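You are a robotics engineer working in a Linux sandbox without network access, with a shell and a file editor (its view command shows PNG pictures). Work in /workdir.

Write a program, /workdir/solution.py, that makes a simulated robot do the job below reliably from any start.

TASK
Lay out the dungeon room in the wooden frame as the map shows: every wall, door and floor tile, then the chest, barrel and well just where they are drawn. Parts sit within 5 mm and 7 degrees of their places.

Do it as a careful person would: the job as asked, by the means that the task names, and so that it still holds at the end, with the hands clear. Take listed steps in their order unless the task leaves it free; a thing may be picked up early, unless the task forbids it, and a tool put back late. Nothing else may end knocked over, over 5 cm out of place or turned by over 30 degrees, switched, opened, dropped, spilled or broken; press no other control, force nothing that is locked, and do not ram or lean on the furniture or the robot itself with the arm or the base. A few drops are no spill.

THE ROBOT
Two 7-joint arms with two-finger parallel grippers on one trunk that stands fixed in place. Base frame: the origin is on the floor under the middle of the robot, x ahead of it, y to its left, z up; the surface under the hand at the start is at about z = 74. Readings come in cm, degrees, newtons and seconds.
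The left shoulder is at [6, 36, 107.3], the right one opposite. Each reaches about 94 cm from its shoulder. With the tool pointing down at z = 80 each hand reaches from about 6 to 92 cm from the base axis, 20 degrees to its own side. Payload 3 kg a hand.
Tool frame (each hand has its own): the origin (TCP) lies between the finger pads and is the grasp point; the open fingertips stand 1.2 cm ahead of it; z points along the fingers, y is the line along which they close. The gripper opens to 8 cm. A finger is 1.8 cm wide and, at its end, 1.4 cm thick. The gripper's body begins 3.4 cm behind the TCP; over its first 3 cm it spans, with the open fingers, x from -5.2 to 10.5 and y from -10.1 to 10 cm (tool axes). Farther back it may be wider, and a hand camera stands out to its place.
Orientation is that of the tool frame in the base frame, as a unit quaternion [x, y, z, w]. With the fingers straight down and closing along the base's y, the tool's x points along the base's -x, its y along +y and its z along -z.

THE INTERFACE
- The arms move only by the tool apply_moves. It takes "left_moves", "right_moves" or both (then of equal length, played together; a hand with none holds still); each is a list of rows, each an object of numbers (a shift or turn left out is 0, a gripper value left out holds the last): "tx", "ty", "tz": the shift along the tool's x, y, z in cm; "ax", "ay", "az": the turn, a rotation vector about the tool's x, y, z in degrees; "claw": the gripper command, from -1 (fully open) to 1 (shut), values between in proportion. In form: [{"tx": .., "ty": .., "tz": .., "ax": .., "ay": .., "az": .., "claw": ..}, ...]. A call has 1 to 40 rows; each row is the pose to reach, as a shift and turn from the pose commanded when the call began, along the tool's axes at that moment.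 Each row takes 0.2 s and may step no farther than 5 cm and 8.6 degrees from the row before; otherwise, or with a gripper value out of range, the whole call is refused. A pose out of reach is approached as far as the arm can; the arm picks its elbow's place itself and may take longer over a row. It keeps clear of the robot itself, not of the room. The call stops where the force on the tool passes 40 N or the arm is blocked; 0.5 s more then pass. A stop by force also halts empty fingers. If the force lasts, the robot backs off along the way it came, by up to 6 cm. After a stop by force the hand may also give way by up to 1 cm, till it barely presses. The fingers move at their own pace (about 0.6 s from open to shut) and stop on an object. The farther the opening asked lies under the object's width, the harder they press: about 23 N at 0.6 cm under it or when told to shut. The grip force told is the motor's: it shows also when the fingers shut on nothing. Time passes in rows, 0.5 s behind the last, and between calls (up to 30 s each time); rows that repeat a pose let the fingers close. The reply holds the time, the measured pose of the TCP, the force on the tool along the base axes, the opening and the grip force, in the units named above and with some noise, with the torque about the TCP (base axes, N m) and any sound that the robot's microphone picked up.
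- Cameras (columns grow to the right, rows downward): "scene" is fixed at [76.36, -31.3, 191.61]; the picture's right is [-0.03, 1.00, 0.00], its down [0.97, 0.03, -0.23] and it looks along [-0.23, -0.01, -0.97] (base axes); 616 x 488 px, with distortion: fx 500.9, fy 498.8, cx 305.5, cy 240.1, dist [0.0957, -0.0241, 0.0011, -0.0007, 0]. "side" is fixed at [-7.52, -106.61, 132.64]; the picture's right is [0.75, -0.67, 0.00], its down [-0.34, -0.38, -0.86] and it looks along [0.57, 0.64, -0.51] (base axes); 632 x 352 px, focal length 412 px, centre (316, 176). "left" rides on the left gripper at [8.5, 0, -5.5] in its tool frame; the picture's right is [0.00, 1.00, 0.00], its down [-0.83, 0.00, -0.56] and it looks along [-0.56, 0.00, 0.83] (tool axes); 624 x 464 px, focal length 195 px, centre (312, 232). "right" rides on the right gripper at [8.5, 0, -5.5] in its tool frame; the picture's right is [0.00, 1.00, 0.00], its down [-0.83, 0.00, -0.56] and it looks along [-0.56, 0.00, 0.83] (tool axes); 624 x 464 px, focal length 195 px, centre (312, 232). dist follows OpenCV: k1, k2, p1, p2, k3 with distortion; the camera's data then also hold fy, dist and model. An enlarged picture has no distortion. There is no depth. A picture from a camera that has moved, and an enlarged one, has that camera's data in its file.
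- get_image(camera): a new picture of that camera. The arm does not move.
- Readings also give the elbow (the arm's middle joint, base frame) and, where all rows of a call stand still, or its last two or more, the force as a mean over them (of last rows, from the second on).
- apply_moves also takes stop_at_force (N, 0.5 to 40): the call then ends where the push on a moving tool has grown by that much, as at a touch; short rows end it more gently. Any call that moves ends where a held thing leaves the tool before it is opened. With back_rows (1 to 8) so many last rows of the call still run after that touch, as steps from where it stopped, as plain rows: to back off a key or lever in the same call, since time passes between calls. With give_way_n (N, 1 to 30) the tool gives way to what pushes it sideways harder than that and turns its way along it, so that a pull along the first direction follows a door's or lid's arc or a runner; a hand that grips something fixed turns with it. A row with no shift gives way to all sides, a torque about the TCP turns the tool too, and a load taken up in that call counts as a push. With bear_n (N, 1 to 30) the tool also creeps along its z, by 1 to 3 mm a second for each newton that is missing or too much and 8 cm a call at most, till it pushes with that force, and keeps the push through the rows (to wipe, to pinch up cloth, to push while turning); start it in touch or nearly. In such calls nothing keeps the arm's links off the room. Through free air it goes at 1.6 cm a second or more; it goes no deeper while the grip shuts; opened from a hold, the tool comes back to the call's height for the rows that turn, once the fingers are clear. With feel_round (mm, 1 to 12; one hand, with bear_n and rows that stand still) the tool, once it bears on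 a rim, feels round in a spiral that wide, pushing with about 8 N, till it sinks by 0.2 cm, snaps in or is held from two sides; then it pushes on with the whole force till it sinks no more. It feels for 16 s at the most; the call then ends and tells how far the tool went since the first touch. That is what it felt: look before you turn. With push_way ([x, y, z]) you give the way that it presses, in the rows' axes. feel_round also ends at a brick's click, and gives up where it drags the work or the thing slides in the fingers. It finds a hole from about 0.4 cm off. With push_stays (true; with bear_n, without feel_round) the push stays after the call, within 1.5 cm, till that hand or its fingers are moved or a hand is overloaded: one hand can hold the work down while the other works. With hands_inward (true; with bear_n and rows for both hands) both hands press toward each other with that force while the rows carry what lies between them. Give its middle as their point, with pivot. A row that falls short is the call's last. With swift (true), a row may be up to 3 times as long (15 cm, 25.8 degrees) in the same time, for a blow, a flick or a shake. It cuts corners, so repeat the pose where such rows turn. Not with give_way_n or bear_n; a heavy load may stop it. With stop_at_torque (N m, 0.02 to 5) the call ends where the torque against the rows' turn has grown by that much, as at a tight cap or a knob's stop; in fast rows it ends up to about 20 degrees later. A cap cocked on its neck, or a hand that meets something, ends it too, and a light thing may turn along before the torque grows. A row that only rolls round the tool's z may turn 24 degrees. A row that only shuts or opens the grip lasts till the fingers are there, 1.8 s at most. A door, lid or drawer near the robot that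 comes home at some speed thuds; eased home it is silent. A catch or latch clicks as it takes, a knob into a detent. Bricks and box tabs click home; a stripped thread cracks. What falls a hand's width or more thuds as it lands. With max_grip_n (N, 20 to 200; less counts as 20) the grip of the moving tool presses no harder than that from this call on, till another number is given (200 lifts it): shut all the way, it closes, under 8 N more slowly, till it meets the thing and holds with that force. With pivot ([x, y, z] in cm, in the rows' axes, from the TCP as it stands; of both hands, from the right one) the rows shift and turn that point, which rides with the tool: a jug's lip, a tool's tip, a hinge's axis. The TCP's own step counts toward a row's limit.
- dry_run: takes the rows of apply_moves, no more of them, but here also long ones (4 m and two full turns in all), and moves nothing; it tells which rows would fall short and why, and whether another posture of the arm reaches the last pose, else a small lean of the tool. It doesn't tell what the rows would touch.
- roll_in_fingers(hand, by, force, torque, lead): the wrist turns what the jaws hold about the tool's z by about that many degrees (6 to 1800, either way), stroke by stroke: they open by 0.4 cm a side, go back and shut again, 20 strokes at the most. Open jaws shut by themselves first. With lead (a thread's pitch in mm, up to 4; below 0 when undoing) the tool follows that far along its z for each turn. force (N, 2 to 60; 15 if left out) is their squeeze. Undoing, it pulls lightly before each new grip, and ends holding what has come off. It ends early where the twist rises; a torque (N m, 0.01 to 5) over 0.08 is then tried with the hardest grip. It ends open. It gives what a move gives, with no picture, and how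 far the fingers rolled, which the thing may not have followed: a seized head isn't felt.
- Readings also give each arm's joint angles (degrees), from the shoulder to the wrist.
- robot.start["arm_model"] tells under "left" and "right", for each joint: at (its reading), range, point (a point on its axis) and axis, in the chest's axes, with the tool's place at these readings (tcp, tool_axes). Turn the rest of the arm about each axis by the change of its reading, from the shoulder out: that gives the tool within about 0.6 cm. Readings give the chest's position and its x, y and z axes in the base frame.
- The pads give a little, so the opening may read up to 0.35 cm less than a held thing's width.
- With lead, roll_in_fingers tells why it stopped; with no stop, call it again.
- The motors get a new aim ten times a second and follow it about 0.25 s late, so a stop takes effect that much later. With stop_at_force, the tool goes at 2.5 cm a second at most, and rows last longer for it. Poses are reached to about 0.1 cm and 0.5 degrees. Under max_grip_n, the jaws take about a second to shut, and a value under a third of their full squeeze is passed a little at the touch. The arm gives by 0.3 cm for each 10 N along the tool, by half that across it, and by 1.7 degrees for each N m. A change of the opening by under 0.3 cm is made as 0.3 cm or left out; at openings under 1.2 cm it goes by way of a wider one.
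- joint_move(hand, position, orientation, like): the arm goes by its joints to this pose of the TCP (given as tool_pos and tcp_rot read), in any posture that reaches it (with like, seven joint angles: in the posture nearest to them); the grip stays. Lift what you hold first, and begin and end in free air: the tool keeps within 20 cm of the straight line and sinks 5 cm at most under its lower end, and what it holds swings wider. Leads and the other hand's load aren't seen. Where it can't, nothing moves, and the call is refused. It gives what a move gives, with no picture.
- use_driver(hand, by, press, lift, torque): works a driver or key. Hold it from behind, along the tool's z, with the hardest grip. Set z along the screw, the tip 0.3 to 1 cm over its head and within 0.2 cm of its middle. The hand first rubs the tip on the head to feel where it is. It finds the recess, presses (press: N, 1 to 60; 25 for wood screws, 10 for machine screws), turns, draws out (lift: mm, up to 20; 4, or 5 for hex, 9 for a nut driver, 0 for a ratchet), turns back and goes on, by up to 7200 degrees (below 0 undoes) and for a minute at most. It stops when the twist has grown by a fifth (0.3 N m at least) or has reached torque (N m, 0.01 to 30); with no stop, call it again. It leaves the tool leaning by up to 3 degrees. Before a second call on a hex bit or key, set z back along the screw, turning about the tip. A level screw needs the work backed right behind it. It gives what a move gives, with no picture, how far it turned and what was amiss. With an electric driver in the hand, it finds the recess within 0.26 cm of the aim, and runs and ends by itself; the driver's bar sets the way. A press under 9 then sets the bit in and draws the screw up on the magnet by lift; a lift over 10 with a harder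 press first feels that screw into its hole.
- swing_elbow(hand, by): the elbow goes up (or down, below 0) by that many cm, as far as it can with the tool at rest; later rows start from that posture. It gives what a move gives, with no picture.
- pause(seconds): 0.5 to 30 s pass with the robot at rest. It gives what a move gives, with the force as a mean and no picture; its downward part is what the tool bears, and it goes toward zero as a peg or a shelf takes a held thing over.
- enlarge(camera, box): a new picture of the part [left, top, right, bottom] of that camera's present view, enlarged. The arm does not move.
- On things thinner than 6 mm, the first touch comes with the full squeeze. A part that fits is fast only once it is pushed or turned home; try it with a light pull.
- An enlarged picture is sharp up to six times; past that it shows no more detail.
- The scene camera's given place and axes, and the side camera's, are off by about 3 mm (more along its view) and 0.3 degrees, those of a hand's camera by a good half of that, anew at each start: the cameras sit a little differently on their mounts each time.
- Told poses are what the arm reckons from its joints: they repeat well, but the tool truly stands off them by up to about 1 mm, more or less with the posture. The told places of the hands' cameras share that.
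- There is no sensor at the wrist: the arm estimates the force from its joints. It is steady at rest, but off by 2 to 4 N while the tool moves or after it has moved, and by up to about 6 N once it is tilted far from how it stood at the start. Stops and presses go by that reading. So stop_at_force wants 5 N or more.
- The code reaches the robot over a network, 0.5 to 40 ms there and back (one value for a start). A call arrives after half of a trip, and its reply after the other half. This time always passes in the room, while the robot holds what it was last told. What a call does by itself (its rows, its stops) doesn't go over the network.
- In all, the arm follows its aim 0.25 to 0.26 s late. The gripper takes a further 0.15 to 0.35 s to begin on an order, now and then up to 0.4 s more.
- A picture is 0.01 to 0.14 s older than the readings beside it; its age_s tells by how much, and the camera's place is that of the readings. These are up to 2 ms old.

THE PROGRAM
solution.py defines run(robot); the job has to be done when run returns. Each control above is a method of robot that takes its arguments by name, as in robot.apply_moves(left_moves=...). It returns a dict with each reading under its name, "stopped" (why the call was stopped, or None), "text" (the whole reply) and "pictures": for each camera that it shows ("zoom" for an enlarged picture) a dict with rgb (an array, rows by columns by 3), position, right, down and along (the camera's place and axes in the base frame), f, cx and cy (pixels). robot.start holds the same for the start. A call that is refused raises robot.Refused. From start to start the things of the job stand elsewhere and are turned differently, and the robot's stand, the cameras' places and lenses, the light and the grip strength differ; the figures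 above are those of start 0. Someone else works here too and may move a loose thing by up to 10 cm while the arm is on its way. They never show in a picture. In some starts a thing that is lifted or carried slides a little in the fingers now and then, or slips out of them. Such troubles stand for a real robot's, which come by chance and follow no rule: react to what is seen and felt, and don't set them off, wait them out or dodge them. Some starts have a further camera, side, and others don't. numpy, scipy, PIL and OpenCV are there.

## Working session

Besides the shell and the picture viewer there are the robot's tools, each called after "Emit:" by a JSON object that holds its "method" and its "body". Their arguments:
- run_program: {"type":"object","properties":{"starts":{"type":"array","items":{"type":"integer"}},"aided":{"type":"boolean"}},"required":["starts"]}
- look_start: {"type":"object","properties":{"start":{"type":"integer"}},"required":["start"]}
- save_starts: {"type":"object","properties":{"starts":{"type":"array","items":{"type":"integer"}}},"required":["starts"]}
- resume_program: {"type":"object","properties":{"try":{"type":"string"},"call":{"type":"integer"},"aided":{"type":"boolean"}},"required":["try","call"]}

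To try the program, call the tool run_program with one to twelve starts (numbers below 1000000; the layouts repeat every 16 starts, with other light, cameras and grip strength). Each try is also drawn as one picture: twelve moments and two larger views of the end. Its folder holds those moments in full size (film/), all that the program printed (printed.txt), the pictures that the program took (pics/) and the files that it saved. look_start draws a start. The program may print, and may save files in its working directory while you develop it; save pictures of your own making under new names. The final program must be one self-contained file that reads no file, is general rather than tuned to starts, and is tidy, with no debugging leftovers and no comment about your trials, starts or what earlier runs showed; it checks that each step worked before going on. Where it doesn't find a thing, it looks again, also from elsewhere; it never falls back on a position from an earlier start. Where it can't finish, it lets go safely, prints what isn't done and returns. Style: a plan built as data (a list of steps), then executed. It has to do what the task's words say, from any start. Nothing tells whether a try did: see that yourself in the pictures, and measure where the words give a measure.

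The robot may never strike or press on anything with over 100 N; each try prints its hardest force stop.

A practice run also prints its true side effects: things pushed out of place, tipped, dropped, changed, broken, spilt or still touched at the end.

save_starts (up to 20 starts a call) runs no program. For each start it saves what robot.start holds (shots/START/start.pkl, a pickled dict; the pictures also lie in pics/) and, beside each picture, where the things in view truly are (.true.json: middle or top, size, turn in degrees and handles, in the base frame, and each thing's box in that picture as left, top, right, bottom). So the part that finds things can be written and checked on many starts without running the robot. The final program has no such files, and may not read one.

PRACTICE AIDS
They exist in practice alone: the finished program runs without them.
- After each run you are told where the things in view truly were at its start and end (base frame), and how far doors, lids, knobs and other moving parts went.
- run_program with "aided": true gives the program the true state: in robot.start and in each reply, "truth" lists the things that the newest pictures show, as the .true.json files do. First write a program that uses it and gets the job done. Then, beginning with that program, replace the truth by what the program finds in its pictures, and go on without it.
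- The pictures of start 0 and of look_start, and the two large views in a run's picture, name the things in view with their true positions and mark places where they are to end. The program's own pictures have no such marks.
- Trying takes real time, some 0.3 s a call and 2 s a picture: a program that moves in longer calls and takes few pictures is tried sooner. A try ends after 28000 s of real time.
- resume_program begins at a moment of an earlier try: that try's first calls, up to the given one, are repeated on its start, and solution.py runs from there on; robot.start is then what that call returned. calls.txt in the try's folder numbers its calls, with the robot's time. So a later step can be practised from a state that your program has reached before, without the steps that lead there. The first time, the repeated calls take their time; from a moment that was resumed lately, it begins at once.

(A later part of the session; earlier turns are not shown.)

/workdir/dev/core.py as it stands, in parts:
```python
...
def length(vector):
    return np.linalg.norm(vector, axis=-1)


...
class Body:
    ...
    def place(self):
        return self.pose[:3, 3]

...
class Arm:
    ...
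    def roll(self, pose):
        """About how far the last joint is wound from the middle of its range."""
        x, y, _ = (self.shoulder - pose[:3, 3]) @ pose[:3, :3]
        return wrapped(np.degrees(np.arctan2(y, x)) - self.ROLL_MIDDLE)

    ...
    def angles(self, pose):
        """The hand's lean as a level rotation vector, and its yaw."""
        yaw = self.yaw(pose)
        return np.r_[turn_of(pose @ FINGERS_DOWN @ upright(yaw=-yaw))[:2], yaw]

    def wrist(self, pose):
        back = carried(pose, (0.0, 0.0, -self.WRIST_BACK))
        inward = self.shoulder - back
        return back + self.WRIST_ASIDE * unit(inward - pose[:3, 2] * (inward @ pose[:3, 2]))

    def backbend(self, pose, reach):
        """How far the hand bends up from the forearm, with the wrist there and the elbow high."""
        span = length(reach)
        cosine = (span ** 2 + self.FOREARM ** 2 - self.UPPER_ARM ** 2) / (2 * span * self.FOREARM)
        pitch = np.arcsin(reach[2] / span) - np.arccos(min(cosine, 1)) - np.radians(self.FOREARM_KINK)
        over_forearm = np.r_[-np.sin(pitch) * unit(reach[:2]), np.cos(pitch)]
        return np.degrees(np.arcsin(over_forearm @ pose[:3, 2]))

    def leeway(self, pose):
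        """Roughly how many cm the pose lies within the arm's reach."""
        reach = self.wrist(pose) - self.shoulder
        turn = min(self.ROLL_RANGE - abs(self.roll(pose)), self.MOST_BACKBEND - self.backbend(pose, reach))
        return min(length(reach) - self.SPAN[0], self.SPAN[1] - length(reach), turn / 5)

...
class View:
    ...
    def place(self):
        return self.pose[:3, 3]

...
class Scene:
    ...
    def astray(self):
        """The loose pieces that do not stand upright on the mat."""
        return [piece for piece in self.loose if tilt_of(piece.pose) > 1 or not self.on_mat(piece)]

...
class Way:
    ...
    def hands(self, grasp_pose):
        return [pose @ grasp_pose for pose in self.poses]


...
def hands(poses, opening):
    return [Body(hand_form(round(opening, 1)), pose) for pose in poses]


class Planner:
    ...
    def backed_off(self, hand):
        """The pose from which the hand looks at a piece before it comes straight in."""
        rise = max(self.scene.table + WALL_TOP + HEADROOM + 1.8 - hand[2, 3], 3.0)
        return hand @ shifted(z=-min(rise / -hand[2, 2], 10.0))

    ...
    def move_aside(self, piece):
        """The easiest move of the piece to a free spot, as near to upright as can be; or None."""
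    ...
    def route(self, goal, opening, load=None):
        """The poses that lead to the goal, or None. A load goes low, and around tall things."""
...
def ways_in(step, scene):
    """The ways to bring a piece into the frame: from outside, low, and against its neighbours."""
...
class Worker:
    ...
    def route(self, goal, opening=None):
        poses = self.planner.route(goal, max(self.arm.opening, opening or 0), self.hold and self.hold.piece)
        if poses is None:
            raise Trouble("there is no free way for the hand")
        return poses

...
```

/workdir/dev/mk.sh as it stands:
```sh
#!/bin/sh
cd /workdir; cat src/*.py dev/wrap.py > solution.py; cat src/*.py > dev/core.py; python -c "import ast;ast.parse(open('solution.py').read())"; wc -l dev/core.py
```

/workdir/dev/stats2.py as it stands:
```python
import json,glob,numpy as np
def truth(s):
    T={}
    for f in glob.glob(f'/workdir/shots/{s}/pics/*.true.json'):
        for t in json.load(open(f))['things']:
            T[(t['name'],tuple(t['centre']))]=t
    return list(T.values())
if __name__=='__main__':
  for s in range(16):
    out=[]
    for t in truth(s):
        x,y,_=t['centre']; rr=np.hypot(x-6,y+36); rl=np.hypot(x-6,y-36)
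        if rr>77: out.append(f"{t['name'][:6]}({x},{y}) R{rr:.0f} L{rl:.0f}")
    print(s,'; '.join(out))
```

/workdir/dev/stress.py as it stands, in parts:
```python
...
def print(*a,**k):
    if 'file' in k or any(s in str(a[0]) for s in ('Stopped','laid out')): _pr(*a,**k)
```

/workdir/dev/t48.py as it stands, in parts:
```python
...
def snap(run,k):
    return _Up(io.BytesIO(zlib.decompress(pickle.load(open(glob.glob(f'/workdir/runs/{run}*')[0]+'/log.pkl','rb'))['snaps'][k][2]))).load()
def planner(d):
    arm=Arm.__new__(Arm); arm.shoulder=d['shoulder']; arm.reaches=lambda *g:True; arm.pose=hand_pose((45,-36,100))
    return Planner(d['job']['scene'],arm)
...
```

View /workdir/runs/032_start98/film.png

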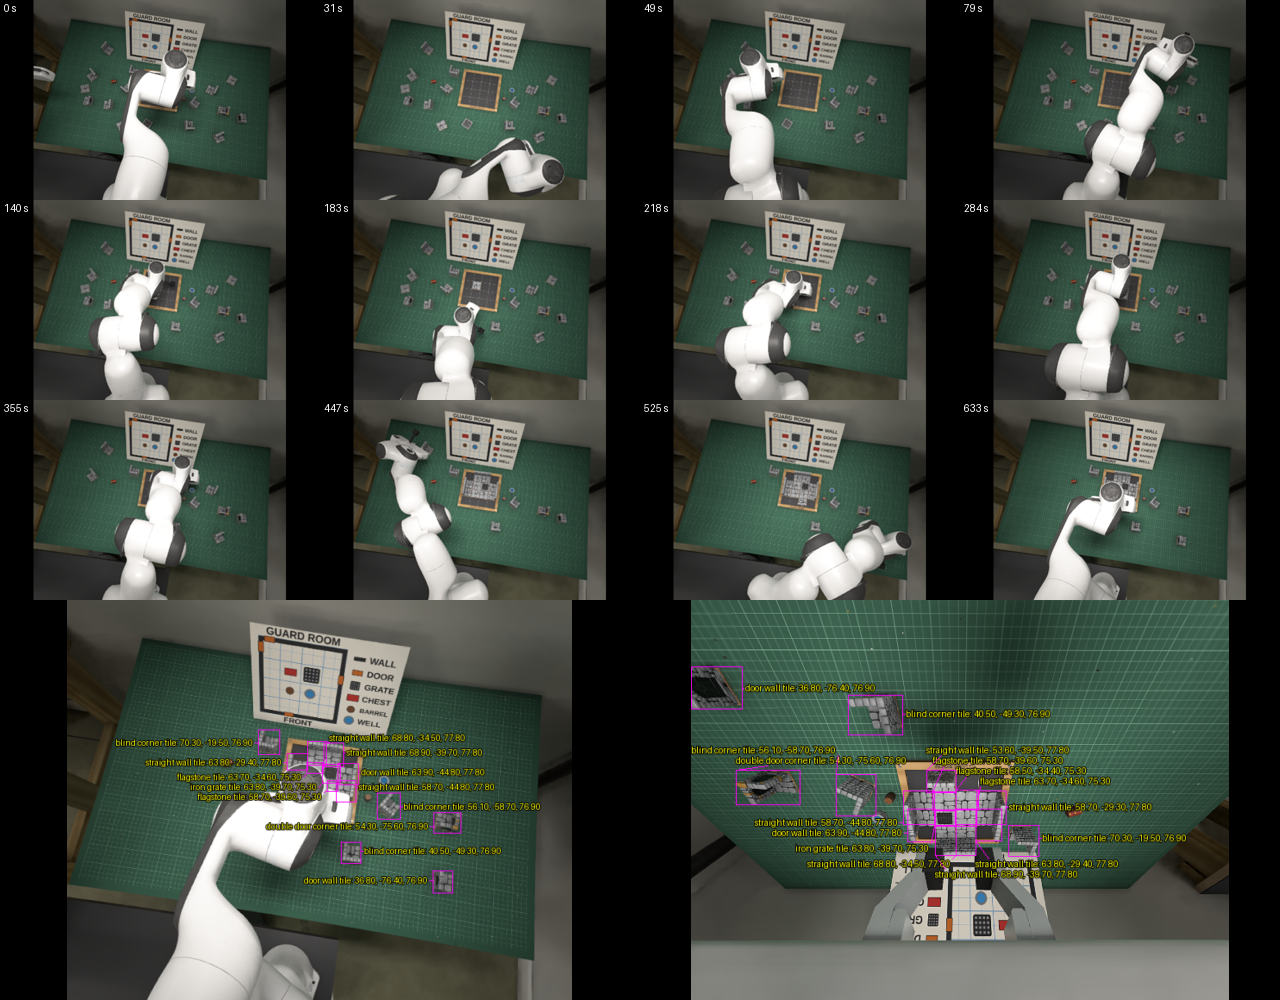

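```bash
cd /workdir && cat dev/resume.py; cat dev/t48.py | head -40; cat src/h_scene.py
```

```text
import sys,pickle,base64,subprocess,glob
run,k=sys.argv[1],int(sys.argv[2]); run=glob.glob(f'/workdir/runs/{run}*')[0]
calls,clock,blob=pickle.load(open(run+'/log.pkl','rb'))['snaps'][k]
subprocess.run('/workdir/dev/mk.sh')
with open('/workdir/solution.py','a') as f:
    f.write(f'_RESUME=({calls},{base64.b64encode(blob)!r})\n')
    if sys.argv[3:]: f.write(open(sys.argv[3]).read())
print(run,'call',calls,clock,[l for l in open(run+'/calls.txt') if l.split()[0]==str(calls)])
# coverage of props fallen in the finished room
from data import *
import time,zlib,io
class _Up(pickle.Unpickler):
    def persistent_load(self,k): return globals()[k]
    def find_class(self,m,n): return globals()[n] if n in globals() and m not in('numpy','collections','builtins') and not m.startswith('numpy') else super().find_class(m,n)
def snap(run,k):
    return _Up(io.BytesIO(zlib.decompress(pickle.load(open(glob.glob(f'/workdir/runs/{run}*')[0]+'/log.pkl','rb'))['snaps'][k][2]))).load()
def planner(d):
    arm=Arm.__new__(Arm); arm.shoulder=d['shoulder']; arm.reaches=lambda *g:True; arm.pose=hand_pose((45,-36,100))
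    return Planner(d['job']['scene'],arm)
def cases(sc,n,seed):
    rng=np.random.default_rng(seed)
    while n:
        kind=PROPS[rng.integers(3)]; form=FORMS[kind]
        rest=form.rests[rng.integers(len(form.rests))] if kind=='chest' else [r for r in form.rests if tilt_of(r)<1 or abs(tilt_of(r)-90)<1 or tilt_of(r)>179][rng.integers(2)]
        if kind=='well' and rng.random()<.6: rest=[form.rests[0],form.rests[-1]][rng.integers(2)]
        b=Body(form,upright(yaw=rng.uniform(0,360))@rest,kind)
        xy=rng.uniform(-8.3,8.3,2)
        b.pose=sc.frame.pose@shifted(*(xy-b.middle[:2]),PAVING-b.bottom)@b.pose
        pts=carried(b.pose,form.faces[0]); pts=pts[pts[:,2]>sc.frame.place[2]+PAVING+.1]
        if min(o.gap_to(pts) for o in sc.laid)<0: continue
        n-=1; yield b,xy
if __name__=='__main__':
    d=snap('028_start82',33); sc=d['job']['scene']; pl=planner(d); others=[p for p in sc.loose if p.kind!='barrel']
    laid=list(sc.laid)
    for b,xy in list(cases(sc,int(sys.argv[1]),int(sys.argv[2]))):
        sc.loose=[b]; sc.laid=[p for p in laid if p.kind!=b.kind]; t=time.time()
        pts=carried(b.pose,b.form.faces[0]); loc=carried(inverse(sc.frame.pose),pts); gaps=9.04-np.abs(loc[:,:2]).max(0)
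        m=pl.move_aside(b); t1=time.time()-t
        dr=None if m else pl.drag(b); t2=time.time()-t-t1
        print('' if m else f'DRAG {t2:.0f}s '+(str(dr and (pl.arm.angles(dr.hand).round(),dr.shift.round(1)))),b.kind,'tilt %.0f'%tilt_of(b.pose),xy.round(1),'gaps',gaps.round(1),'%.0fs'%t1, m and ('hand tilt %.0f landing %.0f cost %.1f'%(hand_tilt(b.pose@m.grasp.pose),tilt_of(m.way.poses[-1]),m.grasp.cost)),flush=True)


# ---------------------------------------------------------------------------- the scene

class Scene:
    """What stands where, and what the hand would touch there."""

    def __init__(self, frame, board):
        self.frame, self.board = Body(FRAME, frame, "frame"), Body(MAP, board, "map")
        self.loose, self.laid, self.lost = [], [], []

    @property
    def table(self):
        return self.frame.place[2] - FRAME_FLOOR

    @property
    def fixed(self):
        return [self.frame, self.board, *self.laid]

    @property
    def bodies(self):
        return self.fixed + self.loose

    def in_frame(self, place):
        return self.frame.pose @ upright(*place)

    def on_mat(self, piece):
        return abs(piece.bottom - self.table) < 0.02 and any(
            rest[2, :3] @ piece.pose[2, :3] > 0.9999 for rest in piece.form.rests)

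    def astray(self):
        """The loose pieces that do not stand upright on the mat."""
        return [piece for piece in self.loose if tilt_of(piece.pose) > 1 or not self.on_mat(piece)]

    def lose(self, piece):
        """Note that the piece is somewhere about its pose, but no longer known to be there."""
        for pieces in (self.loose, self.laid, self.lost):
            if piece in pieces:
                pieces.remove(piece)
        if piece.kind:
            self.lost.append(piece)

    def known(self, view, others=()):
        """1 where the view would show the mat if no loose piece but the others lay there."""
        hidden = cv2.dilate(view.cover(joined(body.solids for body in [*self.fixed, *others])), disc(2))
        return view.clear * view.over_mat * (1 - hidden)

    def recognise(self, views):
        """Find the pieces that stand on the mat anew."""
        astray = self.astray()
        masked = [(view, self.known(view, astray)) for view in views]
        found = recognise(masked, Hull(masked, MAT_LOW, MAT_HIGH, self.table))
        self.loose, self.lost = astray + found, []
        for piece in found:
            showing = [view for view in views if view.shows(piece.place)]
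            piece.match = self.fit(piece, showing, (0.25, 0.15))
            piece.kind = kind_of(piece, showing, self.besides(piece) + self.laid + [self.board])

    def settled(self, piece):
        """The piece's pose, put exactly on the mat if it very nearly rests there."""
        pose = piece.pose
        if not piece.form.period:
            pose = pose @ upright(yaw=np.degrees(np.arctan2(-pose[2, 0], pose[2, 1])))
        rest = max(piece.form.rests, key=lambda rest: rest[2, :3] @ pose[2, :3])
        level = Body(piece.form, upright(yaw=yaw_of(pose @ inverse(rest))) @ rest)
        level.pose = shifted(*(piece.middle - level.middle)[:2], self.table - level.bottom) @ level.pose
        fits = (tilt_of(pose @ inverse(rest)) < (7 if piece.kind not in PROPS else 20)
                and abs(level.middle[2] - piece.middle[2]) < 0.35
                and self.frame.gap_to(carried(level.pose, piece.form.probes)) > 0)
        return level.pose if fits else pose

    def best_guess(self, piece, relief, place):
        """How well the relief near the place shows a lost piece, and in which pose."""
        views = [(view, self.known(view, self.loose)) for view in relief.views]
        blank = [np.zeros(view.solid.shape, np.uint8) for view in relief.views]
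        merits = [(-np.inf, None)]
        for guess, heap in relief.guesses(piece, self.bodies, place):
            guess.pose = self.settled(guess)
            if self.on_mat(guess):
                fit_piece(guess, views, (0.4, 0.2))
            merits.append((relief.merit(guess, heap, self.bodies) - 0.06 * len(piece.form.faces[0])
                           + explained(guess, views, blank) / GRAIN ** 2 / len(views), guess))
        return max(merits, key=first_item)

    def level_under(self, point):
        column = point - np.outer(np.arange(0, point[2] - self.table, 0.02), UP)
        solid = np.min([body.gaps_to(column) for body in self.bodies], 0) < 0
        return column[solid, 2].max(initial=self.table)

    def colours(self, prop, views, place=None):
        others = [body for body in self.bodies if body is not prop]
        return Colours(prop, views, others, prop.place if place is None else place)

    def search_by_colour(self, prop, views, place):
        """How well the views show a lost prop near the place, and in which pose."""
        colours = self.colours(prop, views, place)
        guesses = joined(colours.guesses(spot, self.level_under(spot))
                         for spot in colours.spots(place, self.table))
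        resting = sorted(((overlap + 0.015 * (tilt_of(pose) < 1) + 0.06 * prop.is_at(pose, 0.6, 0.3, 12), pose)
                          for overlap, pose in map(colours.fitted, guesses)), key=first_item)[-3:]
        leaning = [colours.fitted(pose, ANY_WAY) for _, pose in resting]
        return max(resting + [(overlap - 0.1, pose) for overlap, pose in leaning],
                   key=first_item, default=(0, None))

    def found(self, piece, pose):
        piece.pose, piece.inspected = pose, True
        self.lost.remove(piece)
        self.loose.append(piece)

    def revise(self, relief, place):
        """Give up the poses that the relief contradicts, and find the lost pieces in it."""
        for piece in self.laid + self.loose:
            if length(piece.place - place) < 20 and relief.contradicts(piece):
                self.lose(piece)
        while props := [prop for prop in self.lost if prop.kind in PROPS]:
            overlap, pose, prop = max(((*self.search_by_colour(prop, relief.views, place), prop)
                                       for prop in props), key=first_item)
            if overlap < Colours.ALIKE:
                break
            self.found(prop, pose)
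        while stones := [piece for piece in self.lost if piece.form not in (CHEST, BARREL)]:
            merit, guess, piece = max(((*self.best_guess(piece, relief, place), piece)
                                       for piece in stones), key=first_item)
            if merit < 0:
                break
            guess.pose = relief.right_way_up(guess)
            if tilt_of(guess.pose) < 1:
                piece.kind = kind_of(guess, relief.views, self.bodies[1:]) or piece.kind
            self.found(piece, guess.pose)
        for tile, pose in self.riders(relief):
            self.lose(tile)
            self.found(tile, pose)

    def riders(self, relief):
        """The laid tiles that have one edge up on a neighbour, each with its pose."""
        top = self.frame.place[2] + PAVING
        points = relief.points[np.abs(relief.points[:, 2] - top - 0.4) < 1.0]
        over = points * (1, 1, 0) + (top + 0.6) * UP
        points = points[np.all([body.gaps_to(over) > 0.5 for body in self.bodies], 0)]
        tiles = [tile for tile in self.laid if tile.kind not in PROPS]
        paving = joined(points[tile.gaps_to(points * (1, 1, 0) + top * UP) < 0.2, 2] for tile in tiles)

        def rise(side):
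            x, y, _ = carried(inverse(side), points).T
            strip = points[(np.abs(x - 1.4) < 0.9) & (np.abs(y) < 2.3), 2]
            return np.percentile(strip, 25) - np.median(paving) if len(strip) > 25 else 0

        tipped = shifted(0.25) @ about((-HALF, 0, 0), shifted(turn=(0, -np.degrees(PAVING / TILE), 0)))
        sides = [max((tile.pose @ upright(yaw=yaw) for yaw in range(0, 360, 90)), key=rise) for tile in tiles]
        return [(tile, side @ tipped @ inverse(side) @ tile.pose)
                for tile, side in zip(tiles, sides) if rise(side) > 0.38]

    def besides(self, piece):
        return [other for other in self.loose if other is not piece]

    def fit(self, piece, views, reaches):
        usable = [(view, self.known(view, self.besides(piece))) for view in views]
        return fit_piece(piece, usable, reaches)

    def surprise(self, view, place):
        """A spot near the place where the view does not show what is thought to be there, or None."""
        scale = view.scale(place)
        expected = view.cover(joined(piece.solids for piece in self.loose))
        extra = (view.solid > 0.5) & (cv2.dilate(expected, disc(0.5 * scale)) == 0)
        missing = (view.solid < 0.5) & (cv2.erode(expected, disc(0.4 * scale)) > 0)
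        wrong = np.uint8((extra | missing) & (self.known(view) > 0))
        for blob in blobs(cv2.morphologyEx(wrong, cv2.MORPH_OPEN, disc(0.2 * scale)), 20):
            spot = view.on_level(np.argwhere(blob).mean(0)[::-1], self.table + 1)
            if length(spot - place) < 20 and blob.sum() > 0.8 * view.scale(spot) ** 2:
                return spot
        return None

    def blockers(self, bodies, margin=0.0, ignore=None):
        """The loose pieces that any of the bodies touches; None if one touches something fixed.

        A positive margin asks for that much room at least; a negative one forgives that much.
        """
        def room(usual):
            return max(usual, margin) if margin > 0 else usual + margin

        fixed = [(self.board, 0.5), (self.frame, 0.1)] + [(piece, 0.2) for piece in self.laid]
        for body in bodies:
            if body.edges[:, 2].min() < self.table + room(0.12):
                return None
            if any(body.touches(other, room(usual)) for other, usual in fixed):
                return None
        return [piece for piece in self.besides(ignore)
                if any(body.touches(piece, room(0.35)) for body in bodies)]

    def free_spots(self, piece, arm):
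        """Places on the mat with room for the hand around them, the best first."""
        spots = np.array([arm.around(radius, bearing, self.table) for radius, bearing
                          in lattice(spaced(33, 70, 3), spaced(-60, 60, 4))])
        spots = spots[(spots[:, 0] > MAT_LOW[0] + 10) & (spots[:, 1] > MAT_LOW[1] + 14)
                      & (spots[:, 1] < MAT_HIGH[1] - 14)]
        bodies = [self.frame, self.board, *self.besides(piece)]
        room = np.array([min(body.gap_to(spot[None] + UP) for body in bodies) for spot in spots])
        merit = np.minimum(room, 11.0) - 0.08 * length(spots - piece.place)
        merit[(room < 5) | (length(spots - piece.place) < 5)] = -np.inf
        return spots[spread_out(spots, merit, 8, 3)]


class Terrain:
    """The height of everything on the table, as a map in which all things are a little wider."""

    LOW, HIGH, STEP, COARSE = np.array([0.0, -120.0]), np.array([114.0, 48.0]), 0.25, 6
    NEIGHBOURS = [(1, 0), (0, 1), (1, 1), (1, -1), (2, 1), (1, 2), (2, -1), (1, -2)]

    def __init__(self, bodies, floor, wider=0.75):
        heights = np.full(((self.HIGH - self.LOW) / self.STEP).astype(int), floor, np.float32)
        points = np.vstack([carried(body.pose, body.form.shell) for body in bodies])
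        np.maximum.at(heights, self.cells(points, heights.shape), points[:, 2].astype(np.float32))
        self.heights = cv2.erode(cv2.dilate(heights, disc(3)), disc(3 - wider / self.STEP))

    def cells(self, points, shape):
        return tuple(np.clip(np.round((points[..., axis] - self.LOW[axis]) / self.STEP).astype(int),
                             0, shape[axis] - 1) for axis in (0, 1))

    def room_under(self, points):
        """The least room under a set of points, or under each of several sets."""
        return (points[..., 2] - self.heights[self.cells(points, self.heights.shape)]).min(-1)

    def track(self, ends, level, hand_over, arm):
        """A smooth line over the table between two points, around what rises above the level.

        What travels is about a tile wide at the bottom, and a hand wide from hand_over up.
        """
        step = self.STEP * self.COARSE
        coarse = self.heights[::self.COARSE, ::self.COARSE]
        climb = np.maximum(cv2.dilate(coarse, disc(3)), cv2.dilate(coarse, disc(7)) - hand_over) - level
        places = self.LOW + step * lattice(*map(np.arange, coarse.shape))
        radii = length(places - arm.shoulder[:2])
        costs = (1 + 0.8 * np.maximum(climb.ravel(), 0) + np.maximum(np.abs(radii - 51) - 21, 0)
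                 + 3 * np.maximum(MAT_LOW[0] + 8 - places[:, 0], 0))
        nodes = np.arange(coarse.size).reshape(coarse.shape)[:-2, 2:-2].ravel()
        onward = nodes + np.dot(self.NEIGHBOURS, (coarse.shape[1], 1))[:, None]
        weights = length(self.NEIGHBOURS)[:, None] * (costs[nodes] + costs[onward])
        graph = coo_matrix((weights.ravel(), (np.tile(nodes, len(onward)), onward.ravel())),
                           (coarse.size,) * 2)
        first, last = (length(places - end[:2]).argmin() for end in ends)
        before = dijkstra(graph, False, last, return_predecessors=True)[1]
        chain = [first]
        while before[chain[-1]] >= 0:
            chain.append(before[chain[-1]])
        line = np.vstack([ends[0][:2], places[chain[1:-1]], ends[1][:2]])
        line[1:-1] = (line[:-2] + 2 * line[1:-1] + line[2:]) / 4
        return line
```

```bash
cd /workdir && sed -n 165,230p runs/032_start94/log.txt | cut -c1-300; grep -n "STEP #2[0-9]\|TROUBLE\|MOVE door" runs/032_start98/log.txt | head -30 | cut -c1-220
```

```text
[592 p131] STEP #25 the door corner at (7.6, 7.6) j [-13.  33.   8.] off [-0.   -0.02  0.  ]
[592 p131]  MOVE door corner (68.5,-56.4,74.1 y-158 t0) hand [  0.   0. 112.] -> (68.8,-24.5,75.0 y-90 t0) [  0.   0. 180.] w1.06 c0.0 s0,0 way0.0 
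[598 p132]   fit 1.00 moved [-0.05  0.04 -0.03]
[602 p132]   grip 0 -> 1.08 34.0 [0.0, -0.2, 1.3]
[602 p133]   fit 0.97 moved [-0.04 -0.03 -0.57]
[608 p133]   STOP stopped in row 25 (right hand): the held thing left the tool; the commanded pose is now the measured one [ 70.53 -20.57  82.09] [-1.1, -1.3, 1.5] 0.0
[608 p133] TROUBLE the door corner slipped out of the fingers [ 71.4  -22.02  79.09]
[608 p133] STEP #26 recovering j [-15.  45.  32.] off [ 0.01 -0.1  -0.  ]
[633 p145]   through [('flagstone', np.float64(0.033))]
[633 p145]  REVISE 4s at [ 71.4 -22.   79.1] [134, 138, 142] ['door corner(70.9,-22.5,77.0 y-90 t0)->(70.8,-17.8,76.6 y-98 t90)'] lost []
[633 p145] STEP #27 picking up what fell j [22. 32. -9.] off [ 0.04 -0.03 -0.01]
[633 p145]  MOVE door corner (70.8,-17.8,76.6 y-98 t90) hand [-0. -0. -8.] -> (64.8,-6.6,76.6 y-90 t90) [-0. -0.  0.] w5.90 c0.5 s0.0,0 way0.0 ASIDE
[657 p146]   fit 1.00 moved [-0.    0.06 -0.  ]
[662 p146]   grip 0 -> 5.87 33.8 [0.5, -0.6, 1.4]
[669 p146]   grip 6.7 -> 6.67 0.1 [-0.3, 0.7, 2.6]
[670 p146] TROUBLE the door corner is let go on its edge or side [65.28 -4.47 76.17]
[670 p146] STEP #28 recovering j [23. 42.  6.] off [-0.02 -0.03 -0.01]
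[697 p158]   through []
[697 p158]  REVISE 3s at [65.3 -4.5 76.2] [147, 151, 155] ['door corner(64.8,-6.6,76.6 y-90 t90)->(64.8,-6.6,76.6 y-90 t90)'] lost []
[697 p158] STEP #29 picking up what fell j [ 4. 38. 27.] off [ 0.04 -0.11  0.01]
[697 p158]   dry run refuses [66.76 -0.55 76.98] [-37.84  -0.34  89.81] 1.5 from [67.19 -5.27 90.03] [ -0.15   0.15 158.28] right hand would fall short: row 6 (row 6: the arm is stretched; short by 0.5 cm and 3.0 degrees; another posture of the arm reaches the last pose)
[697 p158]   dry run refuses [66.76 -2.02 76.88] [-45.34  -0.3   89.78] 0.7 from [67.19 -5.27 90.03] [ -0.15   0.15 158.28] right hand would fall short: row 6, 7 (row 6: the arm is stretched; short by 1.7 cm and 12.0 degrees; another posture of the arm reaches the last pose)
[697 p158]   dry run refuses [66.75 -2.01 77.87] [-45.34  -0.3   89.78] 0.8 from [67.19 -5.27 90.03] [ -0.15   0.15 158.28] right hand would fall short: row 6, 7 (row 6: the arm is stretched; short by 1.1 cm and 8.0 degrees; another posture of the arm reaches the last pose)
[697 p158]   dry run refuses [66.75 -3.49 77.96] [-52.84  -0.26  89.74] 0.0 from [67.19 -5.27 90.03] [ -0.15   0.15 158.28] right hand would fall short: row 5, 6, 7 (row 5: the arm is stretched; short by 0.3 cm and 2.0 degrees; another posture of the arm reaches the last pose)
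[697 p158]   dry run refuses [66.74 -3.48 78.94] [-52.84  -0.26  89.74] 0.2 from [67.19 -5.27 90.03] [ -0.15   0.15 158.28] right hand would fall short: row 6, 7 (row 6: the arm is stretched; short by 1.6 cm and 13.0 degrees; another posture of the arm reaches the last pose)
[697 p158]  MOVE door corner (64.8,-6.6,76.6 y-90 t90) hand [-38.  -0.  90.] -> (60.0,-7.8,74.1 y-60 t0) [ 45.  26. 120.] w1.06 c1.5 s0.0,0 way0.0 ASIDE
[708 p159]   fit 1.00 moved [-0.    0.04  0.  ]
[708 p159]   SHORT [  66.83   -0.51   77.96  105.05 -106.09   36.46] [  66.58    3.31   83.14  105.37 -106.16   36.65] [44.5, 79.0, -12.2, 27.0, -16.7, 98.9, -49.0] clock: 708.3
left_tool_pos: [30.04, 34.02, 112.02]
left_tcp_rot: [0.0, 1.0, 0.0, 0.0]
left_ft_force: [-1.0, 1.6, 0.3]
left_wrist_torque: [-0.26, -0.04, 0.02]
left_opening: 8.01
left_finger_force: 0.0

[709 p159]   grip 2.16 -> 2.13 0.1 [-1.0, 1.2, 2.0]
[710 p159] TROUBLE the door corner was not between the fingers [65.35 -4.46 76.17]
[710 p159] STEP #30 recovering j [ 44.  80. -12.] off [-0.05 -0.13  0.04]
[735 p171]   through []
[735 p171]  REVISE 5s at [65.4 -4.5 76.2] [160, 164, 168] ['door corner(64.8,-6.6,76.6 y-91 t90)->(64.8,-6.6,76.6 y-91 t90)'] lost []
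[735 p171] STEP #31 picking up what fell j [ 50.  35. -23.] off [ 0.04 -0.03  0.03]
[735 p171]   dry run refuses [66.78 -0.55 76.98] [-37.85  -0.22  89.63] 1.5 from [64.45 -2.65 89.97] [ -0.06   0.01 -62.12] right hand would fall short: row 11 (row 11: the arm is stretched; short by 0.5 cm and 6.0 degrees; another posture of the arm reaches the last pose)
[735 p171]   dry run refuses [66.77 -2.02 76.88] [-45.35  -0.16  89.59] 0.6 from [64.45 -2.65 89.97] [ -0.06   0.01 -62.12] right hand would fall short: row 10, 11, 12 (row 10: the arm is stretched; short by 0.6 cm and 7.0 degrees; another posture of the arm reaches the last pose)
[735 p171]   dry run refuses [66.77 -2.01 77.87] [-45.35  -0.16  89.59] 0.8 from [64.45 -2.65 89.97] [ -0.06   0.01 -62.12] right hand would fall short: row 11, 12 (row 11: the arm is stretched; short by 1.1 cm and 17.0 degrees; another posture of the arm reaches the last pose)
[735 p171]   dry run refuses [66.75 -3.48 78.94] [-52.84  -0.09  89.56] 0.2 from [64.45 -2.65 89.97] [ -0.06   0.01 -62.12] right hand would fall short: row 10, 11, 12 (row 10: the arm is stretched; short by 0.6 cm and 9.0 degrees; another posture of the arm reaches the last pose)
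[735 p171]  MOVE door corner (64.8,-6.6,76.6 y-91 t90) hand [-38.  -0.  90.] -> (60.0,-7.8,74.1 y-60 t0) [ 45.  26. 120.] w1.06 c1.5 s0.0,0 way0.0 ASIDE
[748 p172]   fit 0.99 moved [-0.    0.02  0.  ]
[749 p172]   SHORT [  66.82   -0.56   77.96  104.98 -106.14   36.43] [  66.57    3.18   83.14  105.04 -106.31   36.65] [46.0, 79.5, -17.8, 27.0, -11.3, 98.8, -49.8] clock: 749.2
left_tool_pos: [30.05, 34.01, 112.02]
left_tcp_rot: [0.0, 1.0, 0.0, 0.0]
left_ft_force: [0.9, 1.6, 1.2]
left_wrist_torque: [-0.21, 0.2, 0.12]
left_opening: 8.01
left_finger_force: 0.1
lef
[750 p172]   grip 2.16 -> 2.13 0.1 [-0.6, 0.0, 1.0]
[751 p172] TROUBLE the door corner was not between the fingers [65.34 -4.5  76.17]
[751 p172] STEP #32 recovering j [ 48.  77. -20.] off [-0.03 -0.16  0.02]
[776 p184]   through []
[776 p184]  REVISE 4s at [65.3 -4.5 76.2] [173, 177, 181] ['door corner(64.8,-6.6,76.6 y-91 t90)->(64.8,-6.6,76.6 y-91 t90)'] lost []
[776 p184] STEP #33 picking up what fell j [ 51.  36. -25.] off [0.04 0.   0.03]
[776 p184]   dry run refuses [66.76 -2.04 76.88] [-45.34  -0.23  89.68] 0.7 from [64.48 -2.69 90.06] [ -0.09   0.13 -61.95] right hand would fall short: row 10, 11, 12 (row 10: the arm is stretched; short by 0.5 cm and 7.0 degrees; another posture of the arm reaches the last pose)
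[776 p184]   dry run refuses [66.76 -2.03 77.87] [-45.34  -0.23  89.68] 0.8 from [64.48 -2.69 90.06] [ -0.09   0.13 -61.95] right hand would fall short: row 11 (row 11: the arm is stretched; short by 1.0 cm and 16.0 degrees; another posture of the arm reaches the last pose)
[776 p184]   dry run refuses [66.75 -2.03 78.85] [-45.34  -0.23  89.68] 1.0 from [64.48 -2.69 90.06] [ -0.09   0.13 -61.95] right hand would fall short: row 11 (row 11: the arm is stretched; short by 0.6 cm and 11.0 degrees; another posture of the arm reaches the last pose)
[776 p184]   dry run refuses [66.77 -1.05 76.88] [-45.34  -0.23  89.68] 0.0 from [64.48 -2.69 90.06] [ -0.09   0.13 -61.95] right hand would fall short: row 10, 11, 12 (row 10: the arm is stretched; short by 0.9 cm and 12.0 degrees; another posture of the arm reaches the last pose)
[776 p184]   dry run refuses [66.76 -1.04 77.86] [-45.34  -0.23  89.68] 0.2 from [64.48 -2.69 90.06] [ -0.09   0.13 -61.95] right hand would fall short: row 10, 11, 12 (row 10: the arm is stretched; short by 0.5 cm and 7.0 degrees; another posture of the arm reaches the last pose)
18:[147 p29] TROUBLE something by the grate has moved [ 42.17 -46.59  75.14]
82:[340 p80]  MOVE door (47.7,4.4,74.1 y-179 t0) hand [ 0. -0.  1.] -> (63.8,-44.6,75.0 y-180 t0) [ 0. -0.  0.] w1.06 c0.0 s0,0 way0.0 
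128:[460 p102] STEP #20 the wall at (-7.6, -2.5) j [48. 45. -6.] off [0.16 0.01 0.03]
138:[488 p107] STEP #21 the door at (-7.6, 2.5) j [-2. 13. -2.] off [ 0.06 -0.05 -0.03]
139:[488 p107]  MOVE door (51.8,-86.9,74.1 y12 t0) hand [ 0. -0. 12.] -> (53.7,-34.5,75.0 y90 t0) [ 0.  0. 90.] w1.06 c0.0 s0,0 way0.0 
143:[496 p109] TROUBLE there is no free way for the hand
144:[496 p109] STEP #22 recovering j [-29.  45. -20.] off [-0.03 -0.   -0.02]
147:[505 p110] STEP #23 the door at (-7.6, 2.5) j [-35.  29. -20.] off [-0.01 -0.01 -0.02]
148:[505 p110]  MOVE door (38.8,-85.5,74.1 y-0 t0) hand [-0. -0. -0.] -> (53.7,-34.5,75.0 y90 t0) [ 0.  0. 90.] w1.06 c0.0 s0,0 way0.0 
152:[511 p112] TROUBLE there is no free way for the hand
153:[511 p112] STEP #24 recovering j [-37.  33. -18.] off [-0.05 -0.03 -0.02]
157:[519 p113] STEP #25 the door at (-7.6, 2.5) j [-38.  25. -20.] off [ 0.    0.   -0.01]
158:[519 p113]  MOVE door (33.9,-85.2,74.1 y-1 t0) hand [ 0.  7. -1.] -> (53.7,-34.5,75.0 y90 t0) [-7. -0. 90.] w1.06 c0.0 s0,0 way0.0 
162:[526 p115] TROUBLE there is no free way for the hand
163:[526 p115] STEP #26 recovering j [-34.  32. -23.] off [-0.04  0.01 -0.  ]
167:[533 p116] STEP #27 the door at (-7.6, 2.5) j [-28.  24. -25.] off [-0.04  0.01 -0.03]
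168:[533 p116]  MOVE door (35.7,-80.7,74.1 y-0 t0) hand [ 0.  7. -0.] -> (53.7,-34.5,75.0 y90 t0) [-7. -0. 90.] w1.06 c0.0 s0,0 way0.0 
172:[540 p118] TROUBLE there is no free way for the hand
173:[540 p118] STEP #28 recovering j [-30.  29. -22.] off [-0.04  0.01 -0.  ]
176:[548 p119] STEP #29 the door at (-7.6, 2.5) j [-32.  31. -22.] off [-0.03  0.    0.01]
177:[548 p119]  MOVE door (38.8,-85.5,74.1 y-1 t0) hand [-0. -7. -1.] -> (53.7,-34.5,75.0 y90 t0) [ 7.  0. 90.] w1.06 c0.0 s0,0 way0.0 
181:[554 p121] TROUBLE there is no free way for the hand
187:[561 p122]  MOVE door (33.9,-85.1,74.1 y-1 t0) hand [-0. -7. -1.] -> (53.7,-34.5,75.0 y90 t0) [ 7.  0. 90.] w1.06 c0.0 s0,0 way0.0 
191:[567 p124] TROUBLE there is no free way for the hand
197:[574 p125]  MOVE door (35.7,-80.7,74.1 y-1 t0) hand [-0. -0. -1.] -> (53.7,-34.5,75.0 y90 t0) [ 0.  0. 90.] w1.06 c0.0 s0,0 way0.0 
201:[581 p127] TROUBLE there is no free way for the hand
206:[589 p128]  MOVE door (38.7,-85.5,74.1 y-1 t0) hand [ 0. 15. -1.] -> (53.7,-34.5,75.0 y90 t0) [-15.  -0.  90.] w1.06 c0.0 s0,0 way0.0 
210:[595 p130] TROUBLE there is no free way for the hand
216:[602 p131]  MOVE door (34.2,-85.1,74.1 y-1 t0) hand [ 0. 15. -1.] -> (53.7,-34.5,75.0 y90 t0) [-15.  -0.  90.] w1.06 c0.0 s0,0 way0.0 
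220:[608 p133] TROUBLE there is no free way for the hand
```

```bash
cd /workdir && cat dev/data.py | head -20; cat > dev/t50.py <<'E'
from t48 import *
d=snap('032_start98',34); pl=planner(d); sc=pl.scene; arm=pl.arm
h=d['hold']; print(h.piece.pose[:3,3])
arm.pose=h.piece.pose@h.hand
lay=[s for s in d['job']['plan'] if isinstance(s,Lay) and s.kind=='door' and s.place[0]<0][0]
way=ways_in(lay,sc)[0]; goal=way.hands(h.hand)[0]
old=arm.leeway; seen=[]
def lw(p):
    r=old(p); reach=arm.wrist(p)-arm.shoulder; print(p[:3,3].round(1),arm.angles(p).round(),'span %.1f roll %.0f bb %.0f -> %.1f'%(length(reach),arm.roll(p),arm.backbend(p,reach),r)); return r
arm.leeway=lw
print(pl.route(goal,1.1,h.piece) is None)
print([(p.kind,p.place.round()) for p in sc.loose], arm.shoulder)
E
python dev/t50.py
```

```text
import sys,glob,pickle,types
sys.path.insert(0,'/workdir/dev')
import numpy as np
np.set_printoptions(suppress=True,linewidth=200)
import lib
from stats2 import truth
src=''.join(open(f).read() for f in sorted(glob.glob('/workdir/src/*.py')))
open('/workdir/dev/core.py','w').write(src)
from core import *
def load(path):
    d=pickle.load(open(path+'/log.pkl','rb'))
    eye=types.SimpleNamespace(mount=d['mount'],correction=d['correction'])
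    V={}
    for l in d['log']: V.setdefault(l['tag'],[]).append(View(l['pic'],eye,l['opening']))
    return d,V
RUNS={int(p.split('start')[-1]):p for p in sorted(glob.glob('/workdir/runs/00[56]_*'))}
KIND={'flagstone tile':'flagstone','iron grate tile':'grate','straight wall tile':'wall','door wall tile':'door','blind corner tile':'corner','double door corner tile':'door corner'}
def run_log(path):
    d=pickle.load(open(path+'/log.pkl','rb'))
    eye=types.SimpleNamespace(mount=d['mount'],correction=d['correction'])
[ 35.65178699 -80.58904815  74.14156337]
[ 35.7 -78.6  80.6] [ 0. -0. -1.] span 43.7 roll 9 bb -24 -> 9.6
[ 34.6 -76.6  80.6] [0. 0. 2.] span 41.5 roll 12 bb -22 -> 9.3
[ 33.6 -74.7  80.6] [0. 0. 5.] span 39.4 roll 15 bb -21 -> 8.9
[ 32.6 -72.7  80.6] [0. 1. 9.] span 37.2 roll 18 bb -19 -> 8.6
[ 31.6 -70.8  80.6] [ 0.  1. 12.] span 35.1 roll 20 bb -17 -> 8.2
[ 31.  -68.7  80.6] [ 0.  1. 15.] span 33.2 roll 22 bb -16 -> 7.9
[ 30.9 -66.5  80.6] [ 0.  1. 18.] span 31.5 roll 24 bb -14 -> 7.7
[ 30.8 -64.4  80.7] [ 0.  1. 21.] span 29.9 roll 25 bb -13 -> 7.5
[ 30.7 -62.3  80.7] [ 0.  1. 25.] span 28.3 roll 26 bb -12 -> 6.3
[ 30.6 -60.1  80.7] [ 0.  2. 28.] span 26.8 roll 27 bb -11 -> 4.8
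[ 30.5 -58.   80.7] [ 0.  2. 31.] span 25.4 roll 27 bb -11 -> 3.4
[ 30.4 -55.9  80.7] [ 0.  2. 34.] span 24.0 roll 28 bb -10 -> 2.0
[ 30.4 -53.8  80.7] [ 0.  2. 38.] span 22.8 roll 28 bb -9 -> 0.8
[ 30.3 -51.7  80.8] [ 0.  2. 41.] span 21.6 roll 28 bb -9 -> -0.4
[ 30.2 -49.6  80.8] [ 0.  3. 44.] span 20.6 roll 27 bb -9 -> -1.4
[ 30.3 -47.5  80.9] [ 0.  3. 47.] span 19.8 roll 27 bb -9 -> -2.2
[ 30.8 -45.5  81. ] [ 0.  3. 50.] span 19.6 roll 26 bb -9 -> -2.4
[ 31.6 -43.6  81.1] [ 0.  3. 54.] span 19.8 roll 25 bb -10 -> -2.2
[ 32.7 -41.8  81.2] [ 0.  3. 57.] span 20.3 roll 24 bb -11 -> -1.7
[ 34.  -40.3  81.3] [ 0.  4. 60.] span 21.4 roll 23 bb -12 -> -0.6
[ 35.7 -39.   81.4] [ 0.  4. 63.] span 22.9 roll 24 bb -14 -> 0.9
[ 37.4 -37.9  81.5] [ 0.  4. 67.] span 24.6 roll 25 bb -15 -> 2.6
[ 39.1 -36.6  81.7] [ 0.  4. 70.] span 26.2 roll 26 bb -17 -> 4.2
[ 40.6 -35.2  81.8] [ 0.  4. 73.] span 27.7 roll 27 bb -18 -> 5.7
[ 42.3 -34.   82.4] [ 0.  5. 76.] span 29.4 roll 28 bb -21 -> 7.4
[ 44.2 -33.   82.4] [ 0.  5. 79.] span 31.4 roll 30 bb -23 -> 9.3
[ 46.1 -32.2  82.4] [ 0.  5. 83.] span 33.5 roll 33 bb -24 -> 9.6
[ 48.2 -31.7  82.4] [ 0.  5. 86.] span 35.7 roll 35 bb -26 -> 10.0
[ 50.2 -32.4  82.4] [ 0.  5. 89.] span 37.6 roll 40 bb -28 -> 10.3
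[ 35.7 -78.6  79.3] [ 0. -0. -1.] span 43.9 roll 9 bb -23 -> 9.3
[ 50.2 -32.4  82.3] [ 0.  5. 89.] span 37.6 roll 40 bb -28 -> 10.3
True
[('corner', array([ 56., -59.,  74.])), ('door corner', array([ 54., -75.,  74.])), ('corner', array([ 70., -19.,  74.])), ('chest', array([62., -8., 74.])), ('well', array([ 64., -56.,  74.])), ('barrel', array([ 58., -52.,  74.])), ('corner', array([ 41., -49.,  74.]))] [  5.99 -35.98 107.3 ]
```

```bash
cd /workdir && grep -n "approach" -A3 src/b_models.py; grep -h "SHORT" runs/032_*/log.txt | cut -c1-200; grep -B3 -A3 "SHORT" runs/032_start96/log.txt | cut -c1-250 | head -20; cat > dev/t51.py <<'E'
from t48 import *
d=snap('032_start94',29); pl=planner(d); sc=pl.scene; arm=pl.arm
p=sc.astray()[0]
m=pl.move_aside(p); hand=p.pose@m.grasp.before
print(arm.angles(hand),arm.leeway(hand),arm.leeway(pl.backed_off(hand)),pl.backed_off(hand)[:3,3])
E
python dev/t51.py
```

```text
35:    def approach(self):
36-        """What grasps have in common that differ only in the place of the fingertips."""
37-        return tuple(self.pose[:3, 1:3].round(2).flat)
38-
[708 p159]   SHORT [  66.83   -0.51   77.96  105.05 -106.09   36.46] [  66.58    3.31   83.14  105.37 -106.16   36.65] [44.5, 79.0, -12.2, 27.0, -16.7, 98.9, -49.0] clock: 708.3
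[749 p172]   SHORT [  66.82   -0.56   77.96  104.98 -106.14   36.43] [  66.57    3.18   83.14  105.04 -106.31   36.65] [46.0, 79.5, -17.8, 27.0, -11.3, 98.8, -49.8] clock: 749.2
[791 p185]   SHORT [  66.83   -0.52   77.96  104.99 -106.14   36.43] [  66.62    3.22   83.09  105.2  -106.15   36.65] [44.9, 79.4, -13.7, 26.6, -15.2, 99.0, -49.3] clock: 791.0
[833 p198]   SHORT [  66.84   -0.51   77.96  104.96 -106.16   36.43] [  66.64    3.17   83.11  105.34 -106.13   36.32] [44.5, 79.8, -13.2, 25.7, -15.5, 99.5, -49.4] clock: 832.6
[874 p211]   SHORT [  66.82   -0.53   77.96  104.95 -106.17   36.42] [  66.56    3.22   83.07  105.43 -105.59   36.62] [43.9, 79.3, -9.9, 26.4, -18.9, 99.4, -49.0] clock: 873.9
[916 p224]   SHORT [  66.84   -0.53   77.96  104.87 -106.22   36.4 ] [  66.6     3.16   83.08  105.13 -106.07   36.62] [43.5, 79.6, -8.8, 25.7, -20.0, 99.8, -48.6] clock: 915.7
[957 p237]   SHORT [  66.85   -0.53   77.96  105.03 -106.1    36.45] [  66.52    3.19   83.08  105.24 -105.71   36.29] [43.8, 79.2, -9.7, 26.5, -18.9, 99.6, -48.9] clock: 957.1
[997 p250]   SHORT [  66.84   -0.53   77.96  104.96 -106.16   36.43] [  66.57    3.17   83.08  105.25 -105.72   36.77] [43.9, 78.8, -9.6, 27.4, -19.3, 99.1, -48.6] clock: 997.3
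[1038 p263]   SHORT [  66.82   -0.53   77.96  105.05 -106.08   36.46] [  66.48    3.25   83.11  105.09 -106.04   36.29] [46.2, 78.8, -17.5, 28.2, -11.5, 98.4, -49.9] clock: 1038.0
[1080 p276]   SHORT [  66.85   -0.54   77.96  104.88 -106.22   36.4 ] [  66.56    3.14   83.15  105.09 -106.04   36.29] [44.1, 80.5, -11.6, 24.2, -17.1, 100.4, -49.4] clock: 1079.5
[1120 p289]   SHORT [  66.83   -0.54   77.96  105.01 -106.12   36.44] [  66.49    3.2    83.15  105.41 -105.72   36.29] [46.8, 78.6, -19.4, 28.8, -9.8, 98.0, -50.5] clock: 1120.3
[1163 p302]   SHORT [  66.86   -0.51   77.96  104.9  -106.2    36.41] [  66.61    3.25   83.09  105.44 -105.76   36.62] [42.6, 78.8, -5.0, 27.0, -23.6, 99.5, -48.1] clock: 1162.8
[1166 p302]   SHORT [  65.38   -4.45   90.08 -176.69   34.38    0.  ] [  66.6     3.33   83.14  105.22 -106.17   36.5 ] [42.7, 79.0, -5.6, 26.5, -22.8, 99.6, -47.8] clock: 1165.9
[1204 p315]   SHORT [  66.83   -0.53   77.96  105.08 -106.06   36.47] [  66.67    3.26   83.1   105.83 -105.52   36.65] [43.1, 78.6, -6.9, 27.4, -21.8, 98.9, -48.5] clock: 1204.2
[1246 p328]   SHORT [  66.81   -0.53   77.96  105.17 -106.     36.5 ] [  66.5     3.1    83.07  105.26 -106.05   36.3 ] [46.2, 83.7, -24.5, 20.0, -4.7, 101.7, -51.7] clock: 1246.5
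[1289 p341]   SHORT [  66.85   -0.52   77.96  104.92 -106.19   36.41] [  66.56    3.25   83.11  105.42 -105.74   36.77] [42.8, 78.6, -5.4, 27.4, -23.3, 99.4, -47.9] clock: 1289.3
[65 p17]   SHORT [ 60.28  -2.09 100.13 -49.61 173.03   0.  ] [  59.82   -2.04   99.9    49.79 -172.74    0.18] [24.9, 19.3, 8.1, 103.5, -3.3, 57.7, 2.2] clock: 64.7
[25 p7] STEP #0 finding the pieces j [-21. -15.  33.] off [ 0.06 -0.03 -0.02]
[65 p17]   SHORT [ 60.28  -2.09 100.13 -49.61 173.03   0.  ] [  59.82   -2.04   99.9    49.79 -172.74    0.18] [24.9, 19.3, 8.1, 103.5, -3.3, 57.7, 2.2] clock: 64.7
left_tool_pos: [29.96, 33.98, 111.96]
left_tcp_rot: [0.0, 1.0, 0.0, 0.0]
left_ft_force: [0.9, -1.7, -0.1]
[-52.84434458  -0.26281556  89.74437897] 0.04974352777095703 -3.742794346677499 [66.71705434  3.27031778 83.07678489]
```

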